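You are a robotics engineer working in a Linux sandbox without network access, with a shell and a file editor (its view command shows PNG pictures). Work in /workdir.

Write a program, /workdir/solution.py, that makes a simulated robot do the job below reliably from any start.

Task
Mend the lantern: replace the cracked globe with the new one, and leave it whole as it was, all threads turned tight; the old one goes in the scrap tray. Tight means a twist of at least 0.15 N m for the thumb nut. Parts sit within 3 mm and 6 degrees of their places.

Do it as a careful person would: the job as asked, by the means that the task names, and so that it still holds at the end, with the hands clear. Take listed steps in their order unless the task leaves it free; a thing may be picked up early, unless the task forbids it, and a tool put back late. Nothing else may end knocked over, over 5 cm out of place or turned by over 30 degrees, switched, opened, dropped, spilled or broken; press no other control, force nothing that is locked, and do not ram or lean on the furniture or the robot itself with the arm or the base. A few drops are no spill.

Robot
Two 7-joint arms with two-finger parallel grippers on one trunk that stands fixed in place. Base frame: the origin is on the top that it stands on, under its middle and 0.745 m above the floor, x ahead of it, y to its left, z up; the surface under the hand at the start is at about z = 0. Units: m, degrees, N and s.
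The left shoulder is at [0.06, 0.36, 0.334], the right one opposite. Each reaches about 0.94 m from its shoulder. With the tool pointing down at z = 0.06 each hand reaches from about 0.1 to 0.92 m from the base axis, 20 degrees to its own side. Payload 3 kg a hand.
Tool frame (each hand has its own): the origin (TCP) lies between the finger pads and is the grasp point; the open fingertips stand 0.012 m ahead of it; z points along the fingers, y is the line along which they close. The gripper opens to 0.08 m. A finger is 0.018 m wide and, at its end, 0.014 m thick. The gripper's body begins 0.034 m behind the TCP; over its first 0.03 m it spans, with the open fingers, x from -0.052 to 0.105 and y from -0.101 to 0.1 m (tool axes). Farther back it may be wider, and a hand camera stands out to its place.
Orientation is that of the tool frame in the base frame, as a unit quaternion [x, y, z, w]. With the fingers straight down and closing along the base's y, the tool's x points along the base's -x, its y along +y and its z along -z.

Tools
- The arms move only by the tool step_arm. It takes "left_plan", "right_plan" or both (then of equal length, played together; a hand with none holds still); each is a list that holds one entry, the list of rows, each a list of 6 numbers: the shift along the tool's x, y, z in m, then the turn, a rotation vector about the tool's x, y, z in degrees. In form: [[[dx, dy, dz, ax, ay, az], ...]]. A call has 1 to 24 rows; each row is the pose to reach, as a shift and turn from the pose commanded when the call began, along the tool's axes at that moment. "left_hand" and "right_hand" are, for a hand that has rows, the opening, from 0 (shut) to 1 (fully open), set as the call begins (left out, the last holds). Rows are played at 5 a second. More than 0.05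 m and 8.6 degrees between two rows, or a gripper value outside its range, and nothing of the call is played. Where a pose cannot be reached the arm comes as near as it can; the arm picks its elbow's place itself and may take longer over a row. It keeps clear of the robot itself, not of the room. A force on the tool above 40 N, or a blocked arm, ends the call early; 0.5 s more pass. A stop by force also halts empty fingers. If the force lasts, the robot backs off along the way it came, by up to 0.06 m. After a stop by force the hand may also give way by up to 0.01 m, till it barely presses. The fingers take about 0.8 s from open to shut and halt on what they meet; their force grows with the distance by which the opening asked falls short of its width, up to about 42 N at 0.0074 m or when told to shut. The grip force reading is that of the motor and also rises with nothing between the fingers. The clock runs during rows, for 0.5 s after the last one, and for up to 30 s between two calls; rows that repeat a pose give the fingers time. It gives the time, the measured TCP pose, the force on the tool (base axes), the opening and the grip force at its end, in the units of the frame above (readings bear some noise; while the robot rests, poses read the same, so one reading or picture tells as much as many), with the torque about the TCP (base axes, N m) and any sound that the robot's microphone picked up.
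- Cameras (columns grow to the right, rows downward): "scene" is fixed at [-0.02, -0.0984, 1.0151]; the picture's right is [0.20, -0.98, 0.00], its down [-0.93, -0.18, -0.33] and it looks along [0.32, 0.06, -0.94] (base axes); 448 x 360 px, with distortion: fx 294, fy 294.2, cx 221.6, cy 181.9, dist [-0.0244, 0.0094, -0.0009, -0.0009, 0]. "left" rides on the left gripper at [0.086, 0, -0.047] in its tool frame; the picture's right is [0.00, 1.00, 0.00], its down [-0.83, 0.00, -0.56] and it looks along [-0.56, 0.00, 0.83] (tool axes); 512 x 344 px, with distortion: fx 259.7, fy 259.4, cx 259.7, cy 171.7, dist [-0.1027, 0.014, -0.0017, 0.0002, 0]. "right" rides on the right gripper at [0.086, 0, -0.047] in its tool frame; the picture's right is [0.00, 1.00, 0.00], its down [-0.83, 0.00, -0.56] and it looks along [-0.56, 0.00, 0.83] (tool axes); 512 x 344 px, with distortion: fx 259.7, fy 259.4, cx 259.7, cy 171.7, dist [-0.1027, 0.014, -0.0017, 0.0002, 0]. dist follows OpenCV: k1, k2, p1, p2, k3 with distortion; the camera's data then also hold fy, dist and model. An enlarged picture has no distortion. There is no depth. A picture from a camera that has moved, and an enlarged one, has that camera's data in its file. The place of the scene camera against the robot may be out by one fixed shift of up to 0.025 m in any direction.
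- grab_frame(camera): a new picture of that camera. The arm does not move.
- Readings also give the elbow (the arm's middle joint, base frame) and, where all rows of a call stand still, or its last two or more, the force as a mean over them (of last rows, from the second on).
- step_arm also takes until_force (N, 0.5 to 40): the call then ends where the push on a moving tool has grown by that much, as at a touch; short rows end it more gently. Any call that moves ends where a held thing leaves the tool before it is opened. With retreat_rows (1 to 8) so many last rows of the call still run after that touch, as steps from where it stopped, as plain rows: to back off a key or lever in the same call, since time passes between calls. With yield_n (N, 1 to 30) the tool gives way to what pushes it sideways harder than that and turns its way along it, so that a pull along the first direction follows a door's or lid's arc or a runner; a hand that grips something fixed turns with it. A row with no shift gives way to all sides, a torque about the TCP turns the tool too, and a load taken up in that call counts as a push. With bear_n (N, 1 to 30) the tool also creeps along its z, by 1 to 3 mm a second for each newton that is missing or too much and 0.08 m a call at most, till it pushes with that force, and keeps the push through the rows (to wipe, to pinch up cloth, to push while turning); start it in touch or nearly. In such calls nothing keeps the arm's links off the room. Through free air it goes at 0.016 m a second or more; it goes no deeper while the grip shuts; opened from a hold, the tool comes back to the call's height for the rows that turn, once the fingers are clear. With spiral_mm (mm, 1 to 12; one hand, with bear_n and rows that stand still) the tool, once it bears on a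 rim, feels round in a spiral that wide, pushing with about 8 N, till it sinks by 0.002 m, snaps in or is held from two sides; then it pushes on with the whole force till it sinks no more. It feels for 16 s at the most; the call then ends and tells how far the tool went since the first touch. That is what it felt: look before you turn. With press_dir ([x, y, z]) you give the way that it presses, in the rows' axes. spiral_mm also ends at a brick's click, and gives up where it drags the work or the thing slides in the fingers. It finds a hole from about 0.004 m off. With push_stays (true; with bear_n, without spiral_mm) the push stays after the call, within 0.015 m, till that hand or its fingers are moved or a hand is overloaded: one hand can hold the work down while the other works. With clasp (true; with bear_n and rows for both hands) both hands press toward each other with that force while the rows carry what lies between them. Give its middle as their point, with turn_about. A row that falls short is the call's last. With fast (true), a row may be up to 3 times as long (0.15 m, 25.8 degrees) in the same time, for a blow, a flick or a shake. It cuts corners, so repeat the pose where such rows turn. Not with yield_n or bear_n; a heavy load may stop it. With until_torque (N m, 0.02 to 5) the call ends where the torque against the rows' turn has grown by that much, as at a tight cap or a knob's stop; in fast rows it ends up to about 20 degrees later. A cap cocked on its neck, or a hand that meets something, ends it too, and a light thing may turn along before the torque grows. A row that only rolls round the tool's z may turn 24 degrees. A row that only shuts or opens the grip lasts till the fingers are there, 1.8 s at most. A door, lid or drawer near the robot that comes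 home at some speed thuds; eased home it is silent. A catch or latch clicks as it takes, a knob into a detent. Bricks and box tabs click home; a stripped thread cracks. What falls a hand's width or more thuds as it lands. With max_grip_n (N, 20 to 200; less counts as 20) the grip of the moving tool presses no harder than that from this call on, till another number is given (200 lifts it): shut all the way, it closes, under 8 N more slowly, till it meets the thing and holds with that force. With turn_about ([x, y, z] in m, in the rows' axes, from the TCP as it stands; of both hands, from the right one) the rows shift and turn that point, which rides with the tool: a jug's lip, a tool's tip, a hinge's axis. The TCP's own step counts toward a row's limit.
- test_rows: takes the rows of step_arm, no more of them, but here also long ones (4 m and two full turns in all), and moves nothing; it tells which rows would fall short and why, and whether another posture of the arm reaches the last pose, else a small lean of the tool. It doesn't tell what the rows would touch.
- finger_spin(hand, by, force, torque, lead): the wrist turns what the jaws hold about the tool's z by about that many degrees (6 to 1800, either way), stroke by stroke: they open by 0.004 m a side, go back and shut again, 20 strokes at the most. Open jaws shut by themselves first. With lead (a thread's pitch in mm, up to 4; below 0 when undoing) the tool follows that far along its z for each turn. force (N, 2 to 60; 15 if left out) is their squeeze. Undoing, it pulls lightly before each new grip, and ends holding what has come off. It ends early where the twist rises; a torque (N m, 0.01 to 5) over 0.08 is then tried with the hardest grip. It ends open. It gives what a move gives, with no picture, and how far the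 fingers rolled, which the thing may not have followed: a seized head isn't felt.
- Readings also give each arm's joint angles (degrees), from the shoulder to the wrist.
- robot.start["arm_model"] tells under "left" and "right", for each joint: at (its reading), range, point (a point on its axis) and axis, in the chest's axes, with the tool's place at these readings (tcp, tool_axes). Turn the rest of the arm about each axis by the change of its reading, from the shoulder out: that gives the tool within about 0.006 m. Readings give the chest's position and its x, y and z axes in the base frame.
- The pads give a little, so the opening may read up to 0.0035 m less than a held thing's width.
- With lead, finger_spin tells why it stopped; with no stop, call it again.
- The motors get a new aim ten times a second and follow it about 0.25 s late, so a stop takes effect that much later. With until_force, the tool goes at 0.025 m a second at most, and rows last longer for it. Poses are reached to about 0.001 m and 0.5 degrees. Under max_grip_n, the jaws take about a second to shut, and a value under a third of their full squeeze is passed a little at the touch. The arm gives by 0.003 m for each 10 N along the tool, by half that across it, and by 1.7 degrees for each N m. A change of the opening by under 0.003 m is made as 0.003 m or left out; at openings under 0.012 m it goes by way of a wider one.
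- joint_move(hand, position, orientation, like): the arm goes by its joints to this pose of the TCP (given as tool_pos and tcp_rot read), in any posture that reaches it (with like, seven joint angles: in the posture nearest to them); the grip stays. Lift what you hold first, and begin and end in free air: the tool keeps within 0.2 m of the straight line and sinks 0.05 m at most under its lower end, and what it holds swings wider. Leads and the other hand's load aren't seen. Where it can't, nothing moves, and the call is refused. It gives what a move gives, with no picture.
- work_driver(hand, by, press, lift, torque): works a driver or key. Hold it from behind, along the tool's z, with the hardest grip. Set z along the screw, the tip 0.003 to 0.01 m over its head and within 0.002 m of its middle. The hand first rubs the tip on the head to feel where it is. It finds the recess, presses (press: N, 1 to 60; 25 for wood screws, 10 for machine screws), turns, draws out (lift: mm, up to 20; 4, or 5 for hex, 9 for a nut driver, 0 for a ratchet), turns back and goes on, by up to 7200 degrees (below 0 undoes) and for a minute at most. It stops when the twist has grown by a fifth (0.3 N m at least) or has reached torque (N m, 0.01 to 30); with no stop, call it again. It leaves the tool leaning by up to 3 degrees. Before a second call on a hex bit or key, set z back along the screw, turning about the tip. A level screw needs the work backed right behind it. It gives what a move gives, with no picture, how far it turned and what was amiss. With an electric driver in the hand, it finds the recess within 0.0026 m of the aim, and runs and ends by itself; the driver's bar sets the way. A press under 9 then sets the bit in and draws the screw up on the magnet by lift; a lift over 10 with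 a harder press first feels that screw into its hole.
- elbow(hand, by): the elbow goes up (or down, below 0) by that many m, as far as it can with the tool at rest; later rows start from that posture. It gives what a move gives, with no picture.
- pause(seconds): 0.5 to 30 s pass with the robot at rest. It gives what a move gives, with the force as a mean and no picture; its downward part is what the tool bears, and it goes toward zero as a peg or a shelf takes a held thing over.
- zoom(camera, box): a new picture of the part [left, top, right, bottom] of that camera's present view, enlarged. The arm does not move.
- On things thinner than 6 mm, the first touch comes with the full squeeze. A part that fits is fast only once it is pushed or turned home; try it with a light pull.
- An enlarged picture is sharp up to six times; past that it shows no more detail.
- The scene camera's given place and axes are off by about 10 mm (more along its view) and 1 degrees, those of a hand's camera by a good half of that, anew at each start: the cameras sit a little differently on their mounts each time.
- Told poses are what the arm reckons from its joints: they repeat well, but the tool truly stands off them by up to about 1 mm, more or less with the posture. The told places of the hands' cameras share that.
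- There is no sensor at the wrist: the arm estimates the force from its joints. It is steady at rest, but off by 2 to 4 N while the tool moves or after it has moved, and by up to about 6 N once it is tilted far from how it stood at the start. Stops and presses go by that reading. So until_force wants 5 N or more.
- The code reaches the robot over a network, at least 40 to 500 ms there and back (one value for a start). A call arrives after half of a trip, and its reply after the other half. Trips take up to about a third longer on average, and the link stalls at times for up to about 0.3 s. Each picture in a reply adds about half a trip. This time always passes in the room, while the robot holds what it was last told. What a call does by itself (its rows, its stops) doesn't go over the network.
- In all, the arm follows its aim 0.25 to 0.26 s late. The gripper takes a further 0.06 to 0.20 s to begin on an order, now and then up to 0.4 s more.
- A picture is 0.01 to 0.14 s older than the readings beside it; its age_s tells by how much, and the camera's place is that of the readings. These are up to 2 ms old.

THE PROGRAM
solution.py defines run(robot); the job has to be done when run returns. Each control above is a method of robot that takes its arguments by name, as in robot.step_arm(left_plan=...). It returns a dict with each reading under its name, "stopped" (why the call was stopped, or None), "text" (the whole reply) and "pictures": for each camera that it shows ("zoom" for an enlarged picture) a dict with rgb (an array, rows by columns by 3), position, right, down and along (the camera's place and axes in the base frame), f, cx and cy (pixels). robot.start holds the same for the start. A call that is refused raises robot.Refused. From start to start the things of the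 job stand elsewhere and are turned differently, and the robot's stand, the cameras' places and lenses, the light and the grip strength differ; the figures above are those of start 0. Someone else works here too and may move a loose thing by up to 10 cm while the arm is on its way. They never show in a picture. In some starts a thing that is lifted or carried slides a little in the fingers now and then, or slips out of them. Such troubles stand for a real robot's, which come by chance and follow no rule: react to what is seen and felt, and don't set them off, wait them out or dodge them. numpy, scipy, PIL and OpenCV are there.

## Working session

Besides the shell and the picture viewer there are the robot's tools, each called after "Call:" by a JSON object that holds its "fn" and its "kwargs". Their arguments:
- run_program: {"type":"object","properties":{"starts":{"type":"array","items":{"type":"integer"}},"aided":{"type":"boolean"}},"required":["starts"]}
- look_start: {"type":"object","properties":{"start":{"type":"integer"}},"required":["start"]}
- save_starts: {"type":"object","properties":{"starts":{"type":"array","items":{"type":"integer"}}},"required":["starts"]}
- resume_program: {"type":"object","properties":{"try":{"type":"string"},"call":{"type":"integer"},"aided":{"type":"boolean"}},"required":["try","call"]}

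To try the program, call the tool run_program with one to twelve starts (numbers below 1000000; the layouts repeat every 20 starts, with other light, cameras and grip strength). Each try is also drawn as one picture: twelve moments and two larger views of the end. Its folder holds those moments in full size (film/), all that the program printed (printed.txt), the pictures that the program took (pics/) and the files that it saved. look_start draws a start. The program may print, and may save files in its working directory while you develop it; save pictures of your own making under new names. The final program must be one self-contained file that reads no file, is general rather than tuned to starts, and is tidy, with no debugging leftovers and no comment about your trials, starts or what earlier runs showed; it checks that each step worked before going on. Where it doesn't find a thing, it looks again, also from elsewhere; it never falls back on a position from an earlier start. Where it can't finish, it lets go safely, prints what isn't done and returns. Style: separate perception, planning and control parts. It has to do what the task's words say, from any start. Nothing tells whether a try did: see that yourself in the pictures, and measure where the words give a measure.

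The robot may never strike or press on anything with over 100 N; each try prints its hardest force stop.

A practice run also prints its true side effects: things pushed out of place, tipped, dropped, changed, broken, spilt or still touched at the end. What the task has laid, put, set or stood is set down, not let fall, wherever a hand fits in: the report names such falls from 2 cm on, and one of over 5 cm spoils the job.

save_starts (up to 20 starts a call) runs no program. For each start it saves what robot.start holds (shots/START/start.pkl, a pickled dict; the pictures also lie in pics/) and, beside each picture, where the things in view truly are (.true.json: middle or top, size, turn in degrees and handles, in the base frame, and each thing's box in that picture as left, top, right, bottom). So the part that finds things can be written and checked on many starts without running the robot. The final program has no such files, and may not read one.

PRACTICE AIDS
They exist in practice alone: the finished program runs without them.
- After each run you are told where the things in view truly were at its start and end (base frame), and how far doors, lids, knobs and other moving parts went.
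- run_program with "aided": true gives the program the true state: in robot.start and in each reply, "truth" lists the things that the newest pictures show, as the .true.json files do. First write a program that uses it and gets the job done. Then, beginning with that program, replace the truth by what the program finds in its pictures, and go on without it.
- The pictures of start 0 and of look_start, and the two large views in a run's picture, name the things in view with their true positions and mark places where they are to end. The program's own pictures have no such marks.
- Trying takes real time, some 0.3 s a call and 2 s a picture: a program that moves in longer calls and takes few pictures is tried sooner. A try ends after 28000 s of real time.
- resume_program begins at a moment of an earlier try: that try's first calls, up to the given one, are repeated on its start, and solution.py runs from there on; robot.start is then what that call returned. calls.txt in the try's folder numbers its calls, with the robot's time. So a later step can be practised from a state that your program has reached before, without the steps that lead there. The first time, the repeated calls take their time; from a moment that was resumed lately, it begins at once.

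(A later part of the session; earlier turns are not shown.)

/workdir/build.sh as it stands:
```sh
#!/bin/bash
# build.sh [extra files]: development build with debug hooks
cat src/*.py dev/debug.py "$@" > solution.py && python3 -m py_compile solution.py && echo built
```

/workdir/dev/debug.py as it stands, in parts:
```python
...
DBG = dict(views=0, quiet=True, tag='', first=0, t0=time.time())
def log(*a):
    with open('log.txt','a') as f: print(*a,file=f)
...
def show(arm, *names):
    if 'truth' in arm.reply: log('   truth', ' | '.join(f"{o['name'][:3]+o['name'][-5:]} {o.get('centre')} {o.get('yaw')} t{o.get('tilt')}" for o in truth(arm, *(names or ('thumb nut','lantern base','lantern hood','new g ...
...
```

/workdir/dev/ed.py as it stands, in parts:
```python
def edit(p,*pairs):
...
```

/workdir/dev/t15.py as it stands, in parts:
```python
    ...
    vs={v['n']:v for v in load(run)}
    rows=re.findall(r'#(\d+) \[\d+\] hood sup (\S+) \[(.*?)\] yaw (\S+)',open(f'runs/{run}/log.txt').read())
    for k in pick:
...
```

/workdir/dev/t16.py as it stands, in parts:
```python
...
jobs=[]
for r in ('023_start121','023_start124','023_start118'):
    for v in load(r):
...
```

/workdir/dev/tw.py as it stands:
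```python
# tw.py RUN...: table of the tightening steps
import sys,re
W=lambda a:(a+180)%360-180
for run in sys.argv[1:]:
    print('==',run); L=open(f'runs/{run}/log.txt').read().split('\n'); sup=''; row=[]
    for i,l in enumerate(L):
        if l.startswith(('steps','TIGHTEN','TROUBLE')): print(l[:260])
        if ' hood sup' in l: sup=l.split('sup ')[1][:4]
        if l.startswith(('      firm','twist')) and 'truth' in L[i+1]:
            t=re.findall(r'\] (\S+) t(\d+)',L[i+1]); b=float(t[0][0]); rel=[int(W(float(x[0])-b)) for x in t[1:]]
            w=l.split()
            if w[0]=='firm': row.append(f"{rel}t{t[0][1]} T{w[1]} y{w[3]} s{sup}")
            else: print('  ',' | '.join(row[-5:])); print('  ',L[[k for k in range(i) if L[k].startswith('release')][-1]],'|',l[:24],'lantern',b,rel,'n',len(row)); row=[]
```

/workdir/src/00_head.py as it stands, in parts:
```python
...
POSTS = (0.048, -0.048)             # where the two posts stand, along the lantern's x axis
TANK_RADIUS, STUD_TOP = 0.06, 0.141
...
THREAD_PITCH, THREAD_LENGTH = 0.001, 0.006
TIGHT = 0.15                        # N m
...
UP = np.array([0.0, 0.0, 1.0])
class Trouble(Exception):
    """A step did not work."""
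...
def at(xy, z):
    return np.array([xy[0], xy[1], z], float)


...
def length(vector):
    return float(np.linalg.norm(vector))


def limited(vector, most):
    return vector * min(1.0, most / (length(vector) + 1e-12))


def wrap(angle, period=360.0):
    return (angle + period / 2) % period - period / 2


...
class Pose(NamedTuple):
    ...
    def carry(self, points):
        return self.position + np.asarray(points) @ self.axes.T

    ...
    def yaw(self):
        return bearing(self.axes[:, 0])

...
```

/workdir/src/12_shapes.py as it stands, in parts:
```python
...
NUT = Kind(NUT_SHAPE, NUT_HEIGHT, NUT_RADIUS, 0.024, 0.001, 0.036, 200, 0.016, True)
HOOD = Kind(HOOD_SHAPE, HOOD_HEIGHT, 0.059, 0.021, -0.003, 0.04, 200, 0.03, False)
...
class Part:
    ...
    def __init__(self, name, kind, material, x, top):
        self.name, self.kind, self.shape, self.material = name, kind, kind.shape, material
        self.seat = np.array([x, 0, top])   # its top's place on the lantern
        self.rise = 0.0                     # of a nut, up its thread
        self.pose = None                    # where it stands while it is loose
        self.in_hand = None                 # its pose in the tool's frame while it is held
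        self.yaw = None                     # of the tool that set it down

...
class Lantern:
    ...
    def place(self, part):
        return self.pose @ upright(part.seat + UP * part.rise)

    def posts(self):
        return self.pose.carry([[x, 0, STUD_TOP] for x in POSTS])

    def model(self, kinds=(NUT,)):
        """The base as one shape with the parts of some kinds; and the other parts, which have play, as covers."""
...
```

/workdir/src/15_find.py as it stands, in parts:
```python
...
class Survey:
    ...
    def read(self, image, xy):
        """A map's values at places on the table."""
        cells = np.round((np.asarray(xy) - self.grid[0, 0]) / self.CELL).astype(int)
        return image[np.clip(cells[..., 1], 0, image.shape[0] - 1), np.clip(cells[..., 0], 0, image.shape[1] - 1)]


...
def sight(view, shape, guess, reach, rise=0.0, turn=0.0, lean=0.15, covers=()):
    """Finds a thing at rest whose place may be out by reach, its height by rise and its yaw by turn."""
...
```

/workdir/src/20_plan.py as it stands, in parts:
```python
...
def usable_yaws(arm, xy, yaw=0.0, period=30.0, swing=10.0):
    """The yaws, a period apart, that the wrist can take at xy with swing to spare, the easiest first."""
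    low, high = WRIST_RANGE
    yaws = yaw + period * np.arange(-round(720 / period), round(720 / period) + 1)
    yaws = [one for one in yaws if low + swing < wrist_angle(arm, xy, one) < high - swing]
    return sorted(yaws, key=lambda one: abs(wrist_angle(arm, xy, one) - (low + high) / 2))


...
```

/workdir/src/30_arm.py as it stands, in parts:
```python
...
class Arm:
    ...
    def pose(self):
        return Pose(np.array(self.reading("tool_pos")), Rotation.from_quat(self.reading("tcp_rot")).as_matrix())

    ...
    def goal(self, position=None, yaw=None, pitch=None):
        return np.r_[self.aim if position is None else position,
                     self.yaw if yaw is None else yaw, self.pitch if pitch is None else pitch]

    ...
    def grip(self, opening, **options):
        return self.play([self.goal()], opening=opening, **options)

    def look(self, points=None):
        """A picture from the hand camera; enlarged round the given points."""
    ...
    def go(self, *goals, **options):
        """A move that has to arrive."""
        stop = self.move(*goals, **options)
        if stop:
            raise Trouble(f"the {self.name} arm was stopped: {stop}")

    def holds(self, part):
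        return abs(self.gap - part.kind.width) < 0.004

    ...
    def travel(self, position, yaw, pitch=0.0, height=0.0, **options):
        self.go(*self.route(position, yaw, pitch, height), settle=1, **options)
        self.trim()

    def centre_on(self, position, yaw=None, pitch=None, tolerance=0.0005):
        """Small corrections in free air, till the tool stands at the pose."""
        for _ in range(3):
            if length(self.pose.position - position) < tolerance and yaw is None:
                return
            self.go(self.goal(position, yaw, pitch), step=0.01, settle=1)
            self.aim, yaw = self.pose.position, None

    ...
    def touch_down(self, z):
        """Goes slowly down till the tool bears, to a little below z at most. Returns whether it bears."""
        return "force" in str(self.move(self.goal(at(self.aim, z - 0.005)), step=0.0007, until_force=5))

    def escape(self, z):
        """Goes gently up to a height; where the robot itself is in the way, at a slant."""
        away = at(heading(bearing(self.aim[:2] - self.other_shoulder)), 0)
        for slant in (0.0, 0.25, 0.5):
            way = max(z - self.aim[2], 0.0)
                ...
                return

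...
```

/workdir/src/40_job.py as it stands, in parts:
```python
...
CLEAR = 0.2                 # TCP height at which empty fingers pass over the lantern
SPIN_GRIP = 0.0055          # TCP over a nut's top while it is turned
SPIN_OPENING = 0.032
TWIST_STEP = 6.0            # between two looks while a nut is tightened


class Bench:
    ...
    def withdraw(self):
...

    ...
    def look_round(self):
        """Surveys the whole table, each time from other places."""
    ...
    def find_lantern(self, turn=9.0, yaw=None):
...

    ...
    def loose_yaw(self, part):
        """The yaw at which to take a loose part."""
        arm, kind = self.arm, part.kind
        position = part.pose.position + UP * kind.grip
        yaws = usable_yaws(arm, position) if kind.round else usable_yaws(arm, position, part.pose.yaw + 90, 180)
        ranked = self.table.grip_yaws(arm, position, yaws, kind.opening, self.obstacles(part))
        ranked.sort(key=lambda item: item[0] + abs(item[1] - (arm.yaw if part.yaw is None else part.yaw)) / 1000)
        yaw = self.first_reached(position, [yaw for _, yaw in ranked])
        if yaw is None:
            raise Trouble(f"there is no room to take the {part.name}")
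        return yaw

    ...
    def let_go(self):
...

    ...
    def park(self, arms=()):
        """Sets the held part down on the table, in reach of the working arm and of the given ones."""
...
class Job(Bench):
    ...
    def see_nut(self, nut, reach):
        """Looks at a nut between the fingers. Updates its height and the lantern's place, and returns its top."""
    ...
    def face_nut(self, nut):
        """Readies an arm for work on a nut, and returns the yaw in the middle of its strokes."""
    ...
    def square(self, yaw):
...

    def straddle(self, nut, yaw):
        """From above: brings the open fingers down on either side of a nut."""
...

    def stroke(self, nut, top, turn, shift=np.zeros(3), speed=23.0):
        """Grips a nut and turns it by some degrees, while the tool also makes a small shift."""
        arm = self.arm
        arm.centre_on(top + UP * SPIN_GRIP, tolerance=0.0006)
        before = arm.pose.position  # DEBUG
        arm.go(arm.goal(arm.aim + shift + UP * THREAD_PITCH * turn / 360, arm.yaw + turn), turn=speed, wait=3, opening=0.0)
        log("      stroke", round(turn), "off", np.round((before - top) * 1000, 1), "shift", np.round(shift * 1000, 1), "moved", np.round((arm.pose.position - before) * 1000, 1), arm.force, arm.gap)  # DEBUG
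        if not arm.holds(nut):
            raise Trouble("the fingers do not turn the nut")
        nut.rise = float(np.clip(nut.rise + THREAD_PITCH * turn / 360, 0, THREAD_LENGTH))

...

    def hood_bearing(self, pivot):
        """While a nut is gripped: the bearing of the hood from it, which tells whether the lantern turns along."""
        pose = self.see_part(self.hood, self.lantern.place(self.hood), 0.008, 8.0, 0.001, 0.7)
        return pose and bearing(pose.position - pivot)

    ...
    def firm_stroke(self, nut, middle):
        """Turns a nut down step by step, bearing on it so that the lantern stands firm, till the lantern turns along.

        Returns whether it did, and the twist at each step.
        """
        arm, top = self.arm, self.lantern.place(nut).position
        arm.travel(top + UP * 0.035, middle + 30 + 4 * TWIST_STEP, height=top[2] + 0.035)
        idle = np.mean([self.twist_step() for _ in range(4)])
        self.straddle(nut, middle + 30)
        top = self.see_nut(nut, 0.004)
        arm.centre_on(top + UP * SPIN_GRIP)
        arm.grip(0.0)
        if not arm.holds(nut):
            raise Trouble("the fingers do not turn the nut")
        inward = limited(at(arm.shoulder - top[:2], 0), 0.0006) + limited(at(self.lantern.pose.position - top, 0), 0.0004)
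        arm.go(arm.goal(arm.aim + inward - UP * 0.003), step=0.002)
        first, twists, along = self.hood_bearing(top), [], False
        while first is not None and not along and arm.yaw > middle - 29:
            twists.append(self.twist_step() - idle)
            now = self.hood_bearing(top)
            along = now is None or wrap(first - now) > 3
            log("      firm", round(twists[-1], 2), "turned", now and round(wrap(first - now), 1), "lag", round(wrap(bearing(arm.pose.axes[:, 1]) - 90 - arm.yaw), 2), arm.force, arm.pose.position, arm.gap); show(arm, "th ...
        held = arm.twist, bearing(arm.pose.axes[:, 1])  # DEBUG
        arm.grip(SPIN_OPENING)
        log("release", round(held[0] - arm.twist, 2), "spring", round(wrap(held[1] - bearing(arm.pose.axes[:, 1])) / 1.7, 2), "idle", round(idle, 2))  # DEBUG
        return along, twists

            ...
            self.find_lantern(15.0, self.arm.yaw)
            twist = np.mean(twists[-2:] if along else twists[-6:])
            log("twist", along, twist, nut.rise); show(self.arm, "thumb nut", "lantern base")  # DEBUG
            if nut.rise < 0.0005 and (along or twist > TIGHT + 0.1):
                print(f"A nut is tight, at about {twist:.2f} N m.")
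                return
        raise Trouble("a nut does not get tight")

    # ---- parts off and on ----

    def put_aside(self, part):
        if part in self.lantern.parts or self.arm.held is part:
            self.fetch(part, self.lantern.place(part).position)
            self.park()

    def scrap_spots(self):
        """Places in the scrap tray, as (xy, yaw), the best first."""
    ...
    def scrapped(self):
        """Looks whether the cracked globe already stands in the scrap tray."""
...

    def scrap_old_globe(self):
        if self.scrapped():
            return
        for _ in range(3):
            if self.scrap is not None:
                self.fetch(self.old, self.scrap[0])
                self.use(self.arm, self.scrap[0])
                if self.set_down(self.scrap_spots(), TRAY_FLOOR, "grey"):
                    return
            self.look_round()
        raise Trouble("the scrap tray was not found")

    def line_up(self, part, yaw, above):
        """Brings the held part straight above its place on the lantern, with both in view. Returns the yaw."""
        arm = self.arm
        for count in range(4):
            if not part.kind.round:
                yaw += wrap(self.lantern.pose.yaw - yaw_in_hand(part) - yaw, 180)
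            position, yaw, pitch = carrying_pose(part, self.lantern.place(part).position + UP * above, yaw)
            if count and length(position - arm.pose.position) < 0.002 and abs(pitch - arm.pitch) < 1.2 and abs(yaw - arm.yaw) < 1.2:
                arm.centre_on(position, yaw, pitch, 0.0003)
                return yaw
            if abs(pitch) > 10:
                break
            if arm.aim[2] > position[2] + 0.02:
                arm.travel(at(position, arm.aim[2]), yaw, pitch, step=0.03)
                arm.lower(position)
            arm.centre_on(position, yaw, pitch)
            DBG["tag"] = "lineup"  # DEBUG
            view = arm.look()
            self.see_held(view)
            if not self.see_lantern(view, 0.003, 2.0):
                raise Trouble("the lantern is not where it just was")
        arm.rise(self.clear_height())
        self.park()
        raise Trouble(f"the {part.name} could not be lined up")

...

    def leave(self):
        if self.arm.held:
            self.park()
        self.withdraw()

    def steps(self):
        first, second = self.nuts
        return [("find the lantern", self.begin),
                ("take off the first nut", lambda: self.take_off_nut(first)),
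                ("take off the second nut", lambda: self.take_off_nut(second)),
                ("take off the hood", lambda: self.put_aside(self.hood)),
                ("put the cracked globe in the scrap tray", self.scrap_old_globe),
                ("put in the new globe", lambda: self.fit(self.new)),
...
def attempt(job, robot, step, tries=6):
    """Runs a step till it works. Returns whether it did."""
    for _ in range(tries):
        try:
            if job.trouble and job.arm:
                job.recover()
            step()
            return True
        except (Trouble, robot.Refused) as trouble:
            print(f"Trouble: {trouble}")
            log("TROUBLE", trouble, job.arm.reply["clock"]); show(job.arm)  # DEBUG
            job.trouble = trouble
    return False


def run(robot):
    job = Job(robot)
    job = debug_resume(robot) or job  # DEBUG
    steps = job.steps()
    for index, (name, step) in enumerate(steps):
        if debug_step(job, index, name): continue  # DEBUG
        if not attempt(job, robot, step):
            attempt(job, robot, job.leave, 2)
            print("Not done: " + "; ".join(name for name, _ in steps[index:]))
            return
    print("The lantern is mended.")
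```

```bash
cd /workdir; python3 - <<'E'
import re,numpy as np
W=lambda a:(a+180)%360-180
free=[]
for run in ('023_start118','023_start124','023_start121'):
    L=open(f'runs/{run}/log.txt').read().split('\n'); row=[]
    for i,l in enumerate(L):
        if l.startswith('      firm'): row.append(float(l.split()[1]))
        if l.startswith('twist'):
            m=max(np.convolve(row,[.5,.5],'valid')); print(run[-3:],round(m,2),end='; '); row=[]
from dev.ed import edit
s=open('src/40_job.py').read()
a=s.index('    def hood_bearing(self'); b=s.index('    # ---- parts off and on ----')
s=s[:a]+'''    def turned_along(self):
        """While a nut is gripped: looks whether the lantern has left its yaw."""
        pose, (shape, covers) = self.lantern.pose, self.lantern.model((NUT, HOOD))
        DBG["tag"] = "along"  # DEBUG
        found = sight(self.arm.look(), shape, pose, 0.008, 0.0, 8.0, 0.7, covers)
        log("      along", round(found.support, 2), round(wrap(pose.yaw - found.pose.yaw), 1), round(found.pose.tilt, 1))  # DEBUG
        return found.support < 0.4 or wrap(pose.yaw - found.pose.yaw) > 3 or found.pose.tilt > 2

    def twist_step(self):
        self.arm.go(self.arm.goal(yaw=self.arm.yaw - TWIST_STEP), turn=TWIST_STEP)
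        return self.arm.twist

    def firm_stroke(self, nut, middle):
        """Turns a nut down step by step, till it is hard to turn or the lantern turns along. Returns by how much.

        The hand bears on the nut, so that the lantern stands firm; the twist counts from what the same steps read in the air.
        """
        arm, top = self.arm, self.lantern.place(nut).position
        arm.travel(top + UP * 0.035, middle + 30 + 4 * TWIST_STEP, height=top[2] + 0.035)
        idle = np.mean([self.twist_step() for _ in range(4)])
        self.straddle(nut, middle + 30)
        top = self.see_nut(nut, 0.004)
        arm.centre_on(top + UP * SPIN_GRIP)
        arm.grip(0.0)
        if not arm.holds(nut):
            raise Trouble("the fingers do not turn the nut")
        inward = limited(at(arm.shoulder - top[:2], 0), 0.0006) + limited(at(self.lantern.pose.position - top, 0), 0.0004)
        arm.go(arm.goal(arm.aim + inward - UP * 0.003), step=0.002)
        twists = [0.0]
        while arm.yaw > middle - 29:
            twists.append(self.twist_step() - idle)
            nut.twist = max(nut.twist, np.mean(twists[-2:]))
            log("      firm", round(twists[-1], 2), "turned 0", arm.force, arm.pose.position, arm.gap); show(arm, "thumb nut", "lantern base")  # DEBUG
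            if nut.twist > FINGER_TIGHT or self.turned_along():
                break
        arm.grip(SPIN_OPENING)
        log("release", "idle", round(idle, 2))  # DEBUG
        return middle + 30 - arm.yaw

    def tighten(self, nut):
        """Tight is a twist well over the measure; or one over it, at which the lantern turns along or the fingers slip."""
        middle, left = self.face_nut(nut), 300 + 360 * nut.rise / THREAD_PITCH
        while left > 0:
            before = self.lantern.pose.yaw
            left -= max(self.firm_stroke(nut, self.square(middle)), 20)
            self.find_lantern(15.0, self.arm.yaw)
            stuck = wrap(before - self.lantern.pose.yaw) > 2.5 or left <= 0
            log("twist", stuck, nut.twist, nut.rise); show(self.arm, "thumb nut", "lantern base")  # DEBUG
            if nut.rise > 0.0005:
                nut.twist = 0.0
            elif nut.twist > (TIGHT if stuck else FINGER_TIGHT):
                print(f"A nut is tight, at about {nut.twist:.2f} N m.")
                return
        raise Trouble("a nut does not get tight")

'''+s[b:]
open('src/40_job.py','w').write(s)
edit('src/40_job.py',("TWIST_STEP = 6.0            # between two looks while a nut is tightened\n","TWIST_STEP = 6.0            # between two looks while a nut is tightened\nFINGER_TIGHT = 0.38         # N m, about the most that the fingers can give\n"),
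("arm.centre_on(top + UP * SPIN_GRIP, tolerance=0.0006)","arm.centre_on(top + UP * SPIN_GRIP)"),
("arm.centre_on(position, yaw, pitch, 0.0003)","arm.centre_on(position, yaw, pitch)"))
edit('src/12_shapes.py',("""        self.rise = 0.0                     # of a nut, up its thread
""","""        self.rise = 0.0                     # of a nut, up its thread
        self.twist = 0.0                    # the most that a nut has taken while it was tightened
"""),
("""    def posts(self):
        return self.pose.carry([[x, 0, STUD_TOP] for x in POSTS])

""",""))
edit('src/30_arm.py',
("""tolerance=0.0005):
        \"\"\"Small corrections in free air, till the tool stands at the pose.\"\"\"
        for _ in range(3):
            if length(self.pose.position - position) < tolerance and yaw is None:
""","""tolerance=0.0006):
        \"\"\"Small corrections in free air, till the tool stands at the pose; its height may be out by twice the tolerance.\"\"\"
        for _ in range(3):
            if length((self.pose.position - position) * [1, 1, 0.5]) < tolerance and yaw is None:
"""))
E
sed -n '/def centre_on/,/def lower/p' src/30_arm.py
```

```text
118 0.14; 118 0.22; 118 0.45; 118 0.11; 118 0.1; 118 0.1; 118 0.52; 124 0.12; 124 0.02; 124 0.11; 124 0.32; 124 0.29; 124 0.09; 124 0.16; 124 0.28; 121 0.08; 121 -0.01; 121 0.1; 121 0.1; 121 0.42;     def centre_on(self, position, yaw=None, pitch=None, tolerance=0.0006):
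        """Small corrections in free air, till the tool stands at the pose; its height may be out by twice the tolerance."""
        for _ in range(3):
            if length((self.pose.position - position) * [1, 1, 0.5]) < tolerance and yaw is None:
                return
            self.go(self.goal(position, yaw, pitch), step=0.01, settle=1)
            self.aim, yaw = self.pose.position, None

    def lower(self, position):
```

```bash
cd /workdir; python3 - <<'E'
from dev.ed import edit
edit('src/40_job.py',
("""        if self.scrapped():
            return
        for _ in range(3):
""","""        if self.scrapped():
            return
        if self.old not in self.lantern.parts:
            self.look_round()
        for _ in range(3):
"""),
("""        ranked.sort(key=lambda item: item[0] + abs(item[1] - (arm.yaw if part.yaw is None else part.yaw)) / 1000)
""","""        ranked.sort(key=lambda item: item[0] + abs(item[1] - (arm.yaw if part.yaw is None else part.yaw)) / 1000)
        if not kind.round:      # first those that let it go back the same way round
            turn = self.lantern.pose.yaw - part.pose.yaw
            ranked.sort(key=lambda item: not usable_yaws(arm, self.lantern.pose.position, item[1] + turn, 360))
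"""),
("""    def leave(self):
        if self.arm.held:
            self.park()
        self.withdraw()
""","""    def leave(self):
        if self.arm.held:
            self.park()
        self.withdraw()

    def give_up(self):
        \"\"\"With no place found for the held part: lowers it till it rests on what lies below, and lets it go.\"\"\"
        if self.arm.held:
            self.arm.touch_down(self.arm.held.kind.height)
            self.let_go()
        self.arm.escape(CLEAR)
"""),
("""            attempt(job, robot, job.leave, 2)
""","""            if job.arm and not attempt(job, robot, job.leave, 2):
                attempt(job, robot, job.give_up, 2)
"""),
("except (Trouble, robot.Refused) as trouble:","except (Trouble, robot.Refused, ValueError, cv2.error) as trouble:"),
("""            log("TROUBLE", trouble, job.arm.reply["clock"]); show(job.arm)  # DEBUG
""","""            log("TROUBLE", trouble, job.arm.reply["clock"], "" if isinstance(trouble, Trouble) else __import__("traceback").format_exc()); show(job.arm)  # DEBUG
"""))
E
./build.sh
```

```text
built
```

Call:
{"fn": "run_program", "kwargs": {"starts": [132,102,105,106,108,117], "aided": true}}

```text
start 132: the program ran to its end; ended at 1687 s after 1016 calls; force stops 0; side effects: none; picture: runs/024_start132/film.png
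truly, at the start (base frame, m): lantern base middle [0.192, -0.103, 0.071], turned -117.0 degrees; new globe middle [0.219, 0.186, 0.042], turned 137.0 degrees; lantern hood middle [0.192, -0.103, 0.143], turned -117.0 degrees; thumb nut middle [0.214, -0.061, 0.139], turned -117.0 degrees; thumb nut middle [0.17, -0.146, 0.139], turned -117.0 degrees; cracked globe middle [0.192, -0.103, 0.09], turned -117.0 degrees; scrap tray top [0.3, -0.311, 0.004], turned -117.0 degrees; leaflet middle [0.537, -0.16, 0.133], turned -88.0 degrees; blue pyjama shorts middle [0.796, -0.101, 0.034], its own corners (two of the hem, then the upper outer ends) [[0.842, -0.112, 0.001], [0.833, 0.018, 0.001], [0.729, 0.017, 0.006], [0.703, -0.131, 0.002]], the middle of its top edge [0.776, -0.026, 0.001], 18% lying open
truly, at the end (base frame, m): lantern base middle [0.192, -0.1, 0.071], turned -119.0 degrees; new globe middle [0.192, -0.101, 0.09], turned 16.0 degrees; lantern hood middle [0.191, -0.1, 0.143], turned -119.0 degrees; thumb nut middle [0.215, -0.058, 0.139], turned -8.0 degrees; thumb nut middle [0.169, -0.142, 0.139], turned 62.0 degrees; cracked globe middle [0.305, -0.319, 0.042], turned -121.0 degrees; scrap tray top [0.3, -0.311, 0.004], turned -117.0 degrees; small tier middle [0.28, -0.57, 0.013], turned -93.0 degrees; parts tray middle [0.275, 0.187, 0.008], turned -88.0 degrees; leaflet middle [0.537, -0.16, 0.133], turned -88.0 degrees
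Trouble: the hood slipped out of the fingers
Trouble: the new globe is not where it just was
A nut is tight, at about 0.44 N m.
A nut is tight, at about 0.27 N m.
The lantern is mended.

start 102: the program ran to its end; ended at 1587 s after 953 calls; force stops 0; side effects: none; picture: runs/024_start102/film.png
truly, at the start (base frame, m): lantern base middle [0.382, 0.002, 0.071], turned -80.0 degrees; new globe middle [0.211, 0.204, 0.042], turned 73.0 degrees; lantern hood middle [0.382, 0.002, 0.143], turned -80.0 degrees; thumb nut middle [0.373, 0.049, 0.139], turned -80.0 degrees; thumb nut middle [0.39, -0.045, 0.139], turned -80.0 degrees; cracked globe middle [0.382, 0.002, 0.09], turned -80.0 degrees; scrap tray top [0.328, -0.2, 0.004], turned -75.0 degrees; leaflet middle [0.575, 0.03, 0.133], turned -90.0 degrees; blue pyjama shorts middle [0.846, -0.001, 0.034], its own corners (two of the hem, then the upper outer ends) [[0.892, -0.011, 0.001], [0.883, 0.118, 0.001], [0.779, 0.117, 0.006], [0.753, -0.031, 0.002]], the middle of its top edge [0.826, 0.075, 0.001], 18% lying open; folded red shorts middle [0.846, 0.357, 0.024], turned 91.0 degrees; folded grey shorts middle [0.853, 0.371, 0.008], turned 89.0 degrees; scrap tray middle [0.328, -0.2, 0.015], turned -75.0 degrees
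truly, at the end (base frame, m): lantern base middle [0.379, 0.009, 0.071], turned -90.0 degrees; new globe middle [0.38, 0.009, 0.09], turned 45.0 degrees; lantern hood middle [0.38, 0.009, 0.143], turned -90.0 degrees; thumb nut middle [0.378, 0.057, 0.139], turned 179.0 degrees; thumb nut middle [0.379, -0.039, 0.139], turned 19.0 degrees; cracked globe middle [0.334, -0.201, 0.042], turned -152.0 degrees; scrap tray top [0.328, -0.2, 0.004], turned -75.0 degrees; leaflet middle [0.575, 0.03, 0.133], turned -90.0 degrees; parts tray middle [0.303, 0.265, 0.008], turned -86.0 degrees
A nut is tight, at about 0.32 N m.
A nut is tight, at about 0.28 N m.
The lantern is mended.

start 105: the program ran to its end; ended at 704 s after 436 calls; force stops 0; side effects: none; picture: runs/024_start105/film.png
truly, at the start (base frame, m): lantern base middle [0.355, -0.014, 0.071], turned -60.0 degrees; new globe middle [0.343, 0.17, 0.042], turned 151.0 degrees; lantern hood middle [0.355, -0.014, 0.143], turned -60.0 degrees; thumb nut middle [0.331, 0.028, 0.139], turned -60.0 degrees; thumb nut middle [0.379, -0.055, 0.139], turned -60.0 degrees; cracked globe middle [0.355, -0.014, 0.09], turned -60.0 degrees; scrap tray top [0.28, -0.227, 0.004], turned -72.0 degrees; leaflet middle [0.575, 0.03, 0.133], turned -90.0 degrees; scrap tray middle [0.28, -0.227, 0.015], turned -72.0 degrees
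truly, at the end (base frame, m): lantern base middle [0.355, -0.017, 0.071], turned -57.0 degrees; new globe middle [0.355, -0.017, 0.09], turned -176.0 degrees; lantern hood middle [0.088, -0.144, 0.021], turned -31.0 degrees; thumb nut middle [0.462, -0.272, 0.007], turned 46.0 degrees; thumb nut middle [0.206, 0.063, 0.007], turned -173.0 degrees; cracked globe middle [0.278, -0.23, 0.042], turned -120.0 degrees; scrap tray top [0.28, -0.227, 0.004], turned -72.0 degrees; leaflet middle [0.575, 0.03, 0.133], turned -90.0 degrees; parts tray middle [0.316, 0.253, 0.008], turned -93.0 degrees
Trouble: the thumb nut slipped out of the fingers
Trouble: the hood is not where it just was
Trouble: there is no room to take the hood
Trouble: there is no room to take the hood
Trouble: there is no room to take the hood
Trouble: there is no room to take the hood
Trouble: there is no room to take the hood
Not done: put on the hood; screw on the first nut; screw on the second nut; tighten the second nut; tighten the first nut; take the hands away

start 106: the program ran to its end; ended at 1500 s after 1060 calls; force stops 0; side effects: none; picture: runs/024_start106/film.png
truly, at the start (base frame, m): lantern base middle [0.31, -0.005, 0.071], turned -47.0 degrees; new globe middle [0.226, 0.221, 0.042], turned 135.0 degrees; lantern hood middle [0.31, -0.005, 0.143], turned -47.0 degrees; thumb nut middle [0.278, 0.03, 0.139], turned -47.0 degrees; thumb nut middle [0.343, -0.041, 0.139], turned -47.0 degrees; cracked globe middle [0.31, -0.005, 0.09], turned -47.0 degrees; scrap tray top [0.336, -0.206, 0.004], turned -99.0 degrees; leaflet middle [0.575, 0.03, 0.133], turned -90.0 degrees; scrap tray middle [0.336, -0.206, 0.015], turned -99.0 degrees
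truly, at the end (base frame, m): lantern base middle [0.313, -0.009, 0.071], turned -66.0 degrees; new globe middle [0.314, -0.009, 0.09], turned 127.0 degrees; lantern hood middle [0.314, -0.009, 0.143], turned -67.0 degrees; thumb nut middle [0.294, 0.035, 0.139], turned -37.0 degrees; thumb nut middle [0.333, -0.053, 0.139], turned 124.0 degrees; cracked globe middle [0.337, -0.207, 0.042], turned -120.0 degrees; scrap tray top [0.336, -0.206, 0.004], turned -99.0 degrees; scrap tray middle [0.336, -0.206, 0.015], turned -99.0 degrees; leaflet middle [0.575, 0.03, 0.133], turned -90.0 degrees
Trouble: the thumb nut is not where it just was
A nut is tight, at about 0.37 N m.
A nut is tight, at about 0.36 N m.
The lantern is mended.

start 108: the program ran to its end; ended at 1735 s after 1168 calls; force stops 1, the hardest at 40 N; side effects: none; picture: runs/024_start108/film.png
truly, at the start (base frame, m): lantern base middle [0.261, 0.012, 0.071], turned -100.0 degrees; new globe middle [0.247, 0.302, 0.042], turned -169.0 degrees; lantern hood middle [0.261, 0.012, 0.143], turned -100.0 degrees; thumb nut middle [0.27, 0.059, 0.139], turned -100.0 degrees; thumb nut middle [0.253, -0.035, 0.139], turned -100.0 degrees; cracked globe middle [0.261, 0.012, 0.09], turned -100.0 degrees; scrap tray top [0.366, -0.218, 0.004], turned -95.0 degrees; leaflet middle [0.576, -0.055, 0.133], turned -94.0 degrees; scrap tray middle [0.366, -0.218, 0.015], turned -95.0 degrees; parts tray middle [0.297, 0.299, 0.008], turned -95.0 degrees; folded red shorts middle [0.846, 0.357, 0.024], turned 91.0 degrees
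truly, at the end (base frame, m): lantern base middle [0.259, 0.005, 0.071], turned -117.0 degrees; new globe middle [0.258, 0.006, 0.09], turned 135.0 degrees; lantern hood middle [0.258, 0.006, 0.143], turned -117.0 degrees; thumb nut middle [0.28, 0.048, 0.139], turned 47.0 degrees; thumb nut middle [0.237, -0.038, 0.139], turned 162.0 degrees; cracked globe middle [0.374, -0.227, 0.042], turned -120.0 degrees; scrap tray top [0.366, -0.218, 0.004], turned -95.0 degrees; leaflet middle [0.576, -0.055, 0.133], turned -94.0 degrees; scrap tray middle [0.366, -0.218, 0.015], turned -95.0 degrees
A nut is tight, at about 0.34 N m.
A nut is tight, at about 0.34 N m.
The lantern is mended.

start 117: the program ran to its end; ended at 1225 s after 911 calls; force stops 0; side effects: none; picture: runs/024_start117/film.png
truly, at the start (base frame, m): lantern base middle [0.255, -0.121, 0.071], turned -88.0 degrees; new globe middle [0.266, 0.186, 0.042], turned 21.0 degrees; lantern hood middle [0.255, -0.121, 0.143], turned -88.0 degrees; thumb nut middle [0.253, -0.073, 0.139], turned -88.0 degrees; thumb nut middle [0.257, -0.169, 0.139], turned -88.0 degrees; cracked globe middle [0.255, -0.121, 0.09], turned -88.0 degrees; scrap tray top [0.274, -0.329, 0.004], turned -90.0 degrees; leaflet middle [0.557, -0.036, 0.133], turned -94.0 degrees; scrap tray middle [0.274, -0.329, 0.015], turned -90.0 degrees; small tier middle [0.33, -0.57, 0.013], turned -93.0 degrees
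truly, at the end (base frame, m): lantern base middle [0.255, -0.119, 0.071], turned -96.0 degrees; new globe middle [0.255, -0.12, 0.09], turned -16.0 degrees; lantern hood middle [0.254, -0.12, 0.143], turned -96.0 degrees; thumb nut middle [0.26, -0.072, 0.139], turned 85.0 degrees; thumb nut middle [0.25, -0.167, 0.139], turned 61.0 degrees; cracked globe middle [0.295, -0.321, 0.042], turned -120.0 degrees; scrap tray top [0.274, -0.329, 0.004], turned -90.0 degrees; small tier middle [0.33, -0.57, 0.013], turned -93.0 degrees; leaflet middle [0.557, -0.036, 0.133], turned -94.0 degrees; parts tray middle [0.288, 0.2, 0.008], turned -92.0 degrees
Trouble: the thumb nut is not where it just was
A nut is tight, at about 0.39 N m.
A nut is tight, at about 0.46 N m.
The lantern is mended.
```

```bash
cd /workdir; cat > dev/tr.sh <<'E'
#!/bin/bash
# tr.sh RUN [before] [after] [pattern]: log round each trouble
grep -v '^nut\|  stroke\|  firm\|  along\|as much as was asked' runs/$1/log.txt | sed 's/ t0//g; s/lan base/L/; s/thub nut/N/g; s/lan hood/H/; s/newglobe/G/; s/craglobe/C/; s/, / /g; s/0\.\([0-9]\)/.\1/g; s/left hand would fall short//; s/right hand would fall short//' | grep -B${2:-5} -A${3:-5} "${4:-TROUBLE}" | cut -c1-215
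E
chmod +x dev/tr.sh; dev/tr.sh 024_start105 7 7 | head -75
```

```text
  #79 [451] lantern sup .83 [354.9 -16.3  -.3] yaw -56.5 tilt .2 
  #80 [457] thumb nut sup .83 [328.6  23.  152.5] yaw -56.5 tilt .0 
pull thumb nut [-.3 -.4 -1.4] .0237
pull thumb nut [-1.   1.2 -.3] .0237
  #81 [471] held thumb nut sup 1.00 [ 461.5 -272.4  199.3] yaw -89.9 tilt .6 in hand [-.1 -0.   1.6] pitch .0 gap .0237
spot [ .462 -.272] -9.0 1.0
  ~[477.2] l [ .4618 -.2723  .1006] yaw -90 err [-.2 -.4 74. ] F [-.2 .6 1.3] Tz .27 gap .0 q7 -23.0 stopped in row 9 (left hand): the held thing left the tool; the commanded pose is now the measured one 
TROUBLE the thumb nut slipped out of the fingers 477.2 
   truth L [.355 -.017 .071] -57.0 | G [.343 .17 .042] 151.0 | H [.356 -.017 .143] -57.0 | N [.462 -.272 .007] 46.0 | N [.206 .063 .007] -173.0 | C [.356 -.017 .09] -57.0
STEP 3 take off the hood 481.1 real 820
   truth L [.355 -.017 .071] -57.0 | G [.343 .17 .042] 151.0 | H [.356 -.017 .143] -57.0 | N [.462 -.272 .007] 46.0 | N [.206 .063 .007] -173.0 | C [.356 -.017 .09] -57.0
  #82 [484] lantern sup .80 [355.2 -16.4  -.1] yaw -56.3 tilt .1 
  #83 [487] hood sup .80 [355.7 -17.4 162.8] yaw -56.6 tilt .0 
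pull hood [ .8  1.  -1.3] .0214
pull hood [ .5  .2 -1.5] .0214
--
  #97 [612] held new globe sup .64 [354.6 -16.6 127.2] yaw 34.0 tilt .2 in hand [  .7  -.1 -11.7] pitch .4 gap .0557
down new globe True .0 [-.2  1.8  .3]
  #98 [616] new globe sup .82 [354.9 -16.7 127.2] yaw -56.4 tilt .1 
STEP 6 put on the hood 615.6 real 1011
   truth L [.355 -.017 .071] -57.0 | G [.355 -.017 .09] -176.0 | H [.142 -.064 .021] -3.0 | N [.462 -.272 .007] 46.0 | N [.206 .063 .007] -173.0 | C [.278 -.23 .042] -12.0
  #99 [620] hood sup .88 [141.3 -64.4  4.3] yaw -29.8 tilt .0 
  #100 [628] hood sup .10 [138.2 -61.5  43.8] yaw -34.2 tilt .0 
TROUBLE the hood is not where it just was 628.5 
   truth L [.355 -.017 .071] -57.0 | G [.355 -.017 .09] -176.0 | H [.088 -.144 .021] -31.0 | N [.462 -.272 .007] 46.0 | N [.206 .063 .007] -173.0 | C [.278 -.23 .042] -12.0
  #101 [635] hood sup .17 [125.6 -84.8  5.7] yaw -73.8 tilt .0 
   scores [.8  .74 .52 .36 .35 .32]
  #105 [657] hood sup .83 [  88.  -143.9   4.5] yaw -31.1 tilt .0 
  #106 [662] hood sup .81 [  88.  -144.3   4.3] yaw -31.1 tilt .1 
   test [   .088    -.1443    .0313 -121.1459    0.    ] : row 13 14 15 16 17 18 19 (row 13: the arm would meet the robot's body; short by .004 m and .0 degrees; another posture of the arm reaches the last pose)
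TROUBLE there is no room to take the hood 662.5 
   truth L [.355 -.017 .071] -57.0 | G [.355 -.017 .09] -176.0 | H [.088 -.144 .021] -31.0 | N [.462 -.272 .007] 46.0 | N [.206 .063 .007] -173.0 | C [.278 -.23 .042] -12.0
  #107 [670] hood sup .83 [  87.9 -144.2   4.5] yaw -31.1 tilt .1 
   test [   .0879   -.1442    .0315 -121.1335    0.    ] : row 14 15 16 17 18 19 (row 14: the arm would meet the robot's body; short by .012 m and .0 degrees; another posture of the arm reaches the last pose)
TROUBLE there is no room to take the hood 67.5 
   truth L [.355 -.017 .071] -57.0 | G [.355 -.017 .09] -176.0 | H [.088 -.144 .021] -31.0 | N [.462 -.272 .007] 46.0 | N [.206 .063 .007] -173.0 | C [.278 -.23 .042] -12.0
  #108 [678] hood sup .81 [  88.2 -144.2   4.4] yaw -31.1 tilt .1 
   test [   .0882   -.1442    .0314 -121.1364    0.    ] : row 13 14 15 16 17 18 19 (row 13: the arm would meet the robot's body; short by .006 m and .0 degrees; another posture of the arm reaches the last pose)
TROUBLE there is no room to take the hood 678.5 
   truth L [.355 -.017 .071] -57.0 | G [.355 -.017 .09] -176.0 | H [.088 -.144 .021] -31.0 | N [.462 -.272 .007] 46.0 | N [.206 .063 .007] -173.0 | C [.278 -.23 .042] -12.0
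  #109 [686] hood sup .81 [  88.3 -144.    4.5] yaw -31.2 tilt .0 
   test [   .0883   -.144     .0315 -121.1514    0.    ] : row 13 14 15 16 17 18 19 (row 13: the arm would meet the robot's body; short by .006 m and .0 degrees; another posture of the arm reaches the last pose)
TROUBLE there is no room to take the hood 686.0 
   truth L [.355 -.017 .071] -57.0 | G [.355 -.017 .09] -176.0 | H [.088 -.144 .021] -31.0 | N [.462 -.272 .007] 46.0 | N [.206 .063 .007] -173.0 | C [.278 -.23 .042] -12.0
  #110 [694] hood sup .83 [  88.1 -144.5   4.4] yaw -31.1 tilt .1 
   test [   .0881   -.1445    .0314 -121.1297    0.    ] : row 14 15 16 17 18 19 (row 14: the arm would meet the robot's body; short by .01 m and .0 degrees; another posture of the arm reaches the last pose)
TROUBLE there is no room to take the hood 694.1 
   truth L [.355 -.017 .071] -57.0 | G [.355 -.017 .09] -176.0 | H [.088 -.144 .021] -31.0 | N [.462 -.272 .007] 46.0 | N [.206 .063 .007] -173.0 | C [.278 -.23 .042] -12.0
```

```bash
cd /workdir; dev/tr.sh 024_start132 5 6; for s in 106 117; do echo == $s; dev/tr.sh 024_start$s 4 5; done; echo == 108; dev/tr.sh 024_start108 5 5 '~\['
```

```text
  #84 [540] lantern sup .82 [ 193.7 -103.1   -.1] yaw 68.2 tilt .1 
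  #85 [550] hood sup .75 [ 194.2 -102.   162.9] yaw 68.2 tilt .1 
pull hood [ .4 -1.  -1.7] .0211
pull hood [ 1.7 -2.3 -.9] .0211
  ~[564.8] l [ .194  -.1012  .2012] yaw -202 err [-.3  .4  .2] F [-.4 .7 .8] Tz .15 gap .0 q7 -127.5 stopped in row 1 (left hand): the held thing left the tool; the commanded pose is now the measured one 
TROUBLE the hood slipped out of the fingers 564.8 
   truth L [.193 -.103 .071] -112.0 | G [.219 .186 .042] 137.0 | H [.193 -.102 .143] -112.0 | N [.349 .128 .011] -45.0 | N [.142 .031 .007] 141.0 | C [.193 -.103 .09] -113.0
  #86 [570] hood sup .77 [ 193.9 -102.5  163.2] yaw 68.5 tilt .1 
  #87 [572] lantern sup .84 [ 193.9 -102.7    .1] yaw 68.2 tilt .0 
  #88 [576] hood sup .76 [ 194.  -102.3  163.2] yaw 68.5 tilt .1 
pull hood [ .4  .5 -.7] .0211
pull hood [ .8  1.7 -.5] .0211
--
  #105 [728] held new globe sup .77 [286.1 128.8  77.7] yaw -.0 tilt .6 in hand [ -.9  -.4 -10. ] pitch -.7 gap .0558
down new globe True 2.7 [1.2 .3 1.5]
  #106 [731] new globe sup .94 [286.4 127.8  79.2] yaw -.0 tilt .1 
  #107 [748] new globe sup .86 [286.4 127.8  79.5] yaw -.0 tilt .2 
  #108 [755] new globe sup .27 [281.9 129.3  8.5] yaw -.0 tilt .0 
TROUBLE the new globe is not where it just was 754.6 
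   truth L [.193 -.103 .071] -112.0 | G [.312 .19 .042] 135.0 | H [.35 -.049 .021] -61.0 | N [.349 .128 .011] -45.0 | N [.142 .031 .007] 141.0 | C [.305 -.319 .042] -121.0
  #109 [761] new globe sup .28 [302.4 107.6  74.4] yaw -.0 tilt .1 
   scores [.62 .61 .59 .55 .53 .5 ]
  #113 [787] new globe sup .89 [31.9 189.9  78.9] yaw -.0 tilt .1 
  #114 [815] new globe sup .89 [311.3 190.   78.7] yaw -.0 tilt .2 
  #115 [822] new globe sup .89 [311.4 19.1  78.5] yaw -.0 tilt .2 
== 106
STEP 8 screw on the second nut 911.6 real 1452
   truth L [.318 -.013 .071] -45.0 | G [.318 -.013 .09] 149.0 | H [.318 -.012 .143] -45.0 | N [.383 .256 .011] -161.0 | N [.352 -.047 .139] -88.0 | C [.337 -.207 .042] -12.0
  #147 [915] thumb nut sup .89 [383.1 255.3  17.5] yaw -3.1 tilt .0 
  #148 [924] thumb nut sup .13 [383.  255.9  16.1] yaw -3.1 tilt .0 
TROUBLE the thumb nut is not where it just was 923.6 
   truth L [.318 -.013 .071] -45.0 | G [.318 -.013 .09] 149.0 | H [.318 -.012 .143] -45.0 | N [.334 .235 .011] -161.0 | N [.352 -.047 .139] -88.0 | C [.337 -.207 .042] -12.0
  #149 [930] thumb nut sup .20 [385.5 259.1  14.9] yaw -3.1 tilt .0 
   scores [.63 .4  .37 .32 .31 .31]
  #153 [956] thumb nut sup .87 [334.8 235.2  17. ] yaw -3.1 tilt .0 
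  #154 [958] thumb nut sup .85 [335.1 234.8  17.4] yaw -3.1 tilt .0 
== 117
STEP 7 screw on the first nut 631.8 real 1015
   truth L [.255 -.121 .071] -86.0 | G [.255 -.121 .09] -6.0 | H [.255 -.122 .143] -86.0 | N [.414 -.321 .007] 24.0 | N [.318 .031 .007] 91.0 | C [.295 -.321 .042] -12.0
  #113 [634] thumb nut sup .90 [318.3  3.6  13.5] yaw -119.9 tilt .0 
  #114 [643] thumb nut sup .17 [318.2  3.6  13.5] yaw -119.9 tilt .0 
TROUBLE the thumb nut is not where it just was 642.7 
   truth L [.255 -.121 .071] -86.0 | G [.255 -.121 .09] -6.0 | H [.255 -.122 .143] -86.0 | N [.414 -.321 .007] 24.0 | N [.253 .009 .007] 9.0 | C [.295 -.321 .042] -12.0
  #115 [648] thumb nut sup .24 [309.6  35.4  13.2] yaw -119.9 tilt .0 
   scores [.93 .85 .44 .32]
  #119 [662] thumb nut sup .87 [252.6   8.3  13.4] yaw -119.9 tilt .0 
  #120 [663] thumb nut sup .89 [252.9   8.4  13.7] yaw -119.9 tilt .0 
== 108
  #82 [488] thumb nut sup .83 [257.6 -37.6 152. ] yaw 86.1 tilt .1 
pull thumb nut [ .8  0.  -1.2] .0239
pull thumb nut [ .7  .1 -1.1] .0239
  #83 [505] held thumb nut sup .82 [365.6 24.6 199.4] yaw -.0 tilt .3 in hand [.3 0.  .5] pitch .3 gap .0239
spot [.366 .24 ] -18.0 1.0
  ~[517.5] l [.3672 .2394 .0183] yaw -180 err [ .8 -.1  8.8] F [-.6 1.2 1.7] Tz -.09 gap .0239 q7 -171.6 stopped in row 12 (left hand): the force on the tool passed its limit at 40 N (the readings are from after the
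  #84 [518] held thumb nut sup .88 [367.9 239.4  18. ] yaw -.4 tilt .1 in hand [ .7 -0.   .3] pitch .3 gap .0239
down thumb nut True 4.0 [-.6  1.2  1.7]
  #85 [520] thumb nut sup .81 [367.2 239.3  17.6] yaw -.4 tilt .1 
STEP 3 take off the hood 522.8 real 874
   truth L [.26 .01 .071] -94.0 | G [.247 .302 .042] -169.0 | H [.261 .01 .143] -94.0 | N [.382 .111 .007] 92.0 | N [.367 .239 .011] 89.0 | C [.262 .01 .09] -94.0
```

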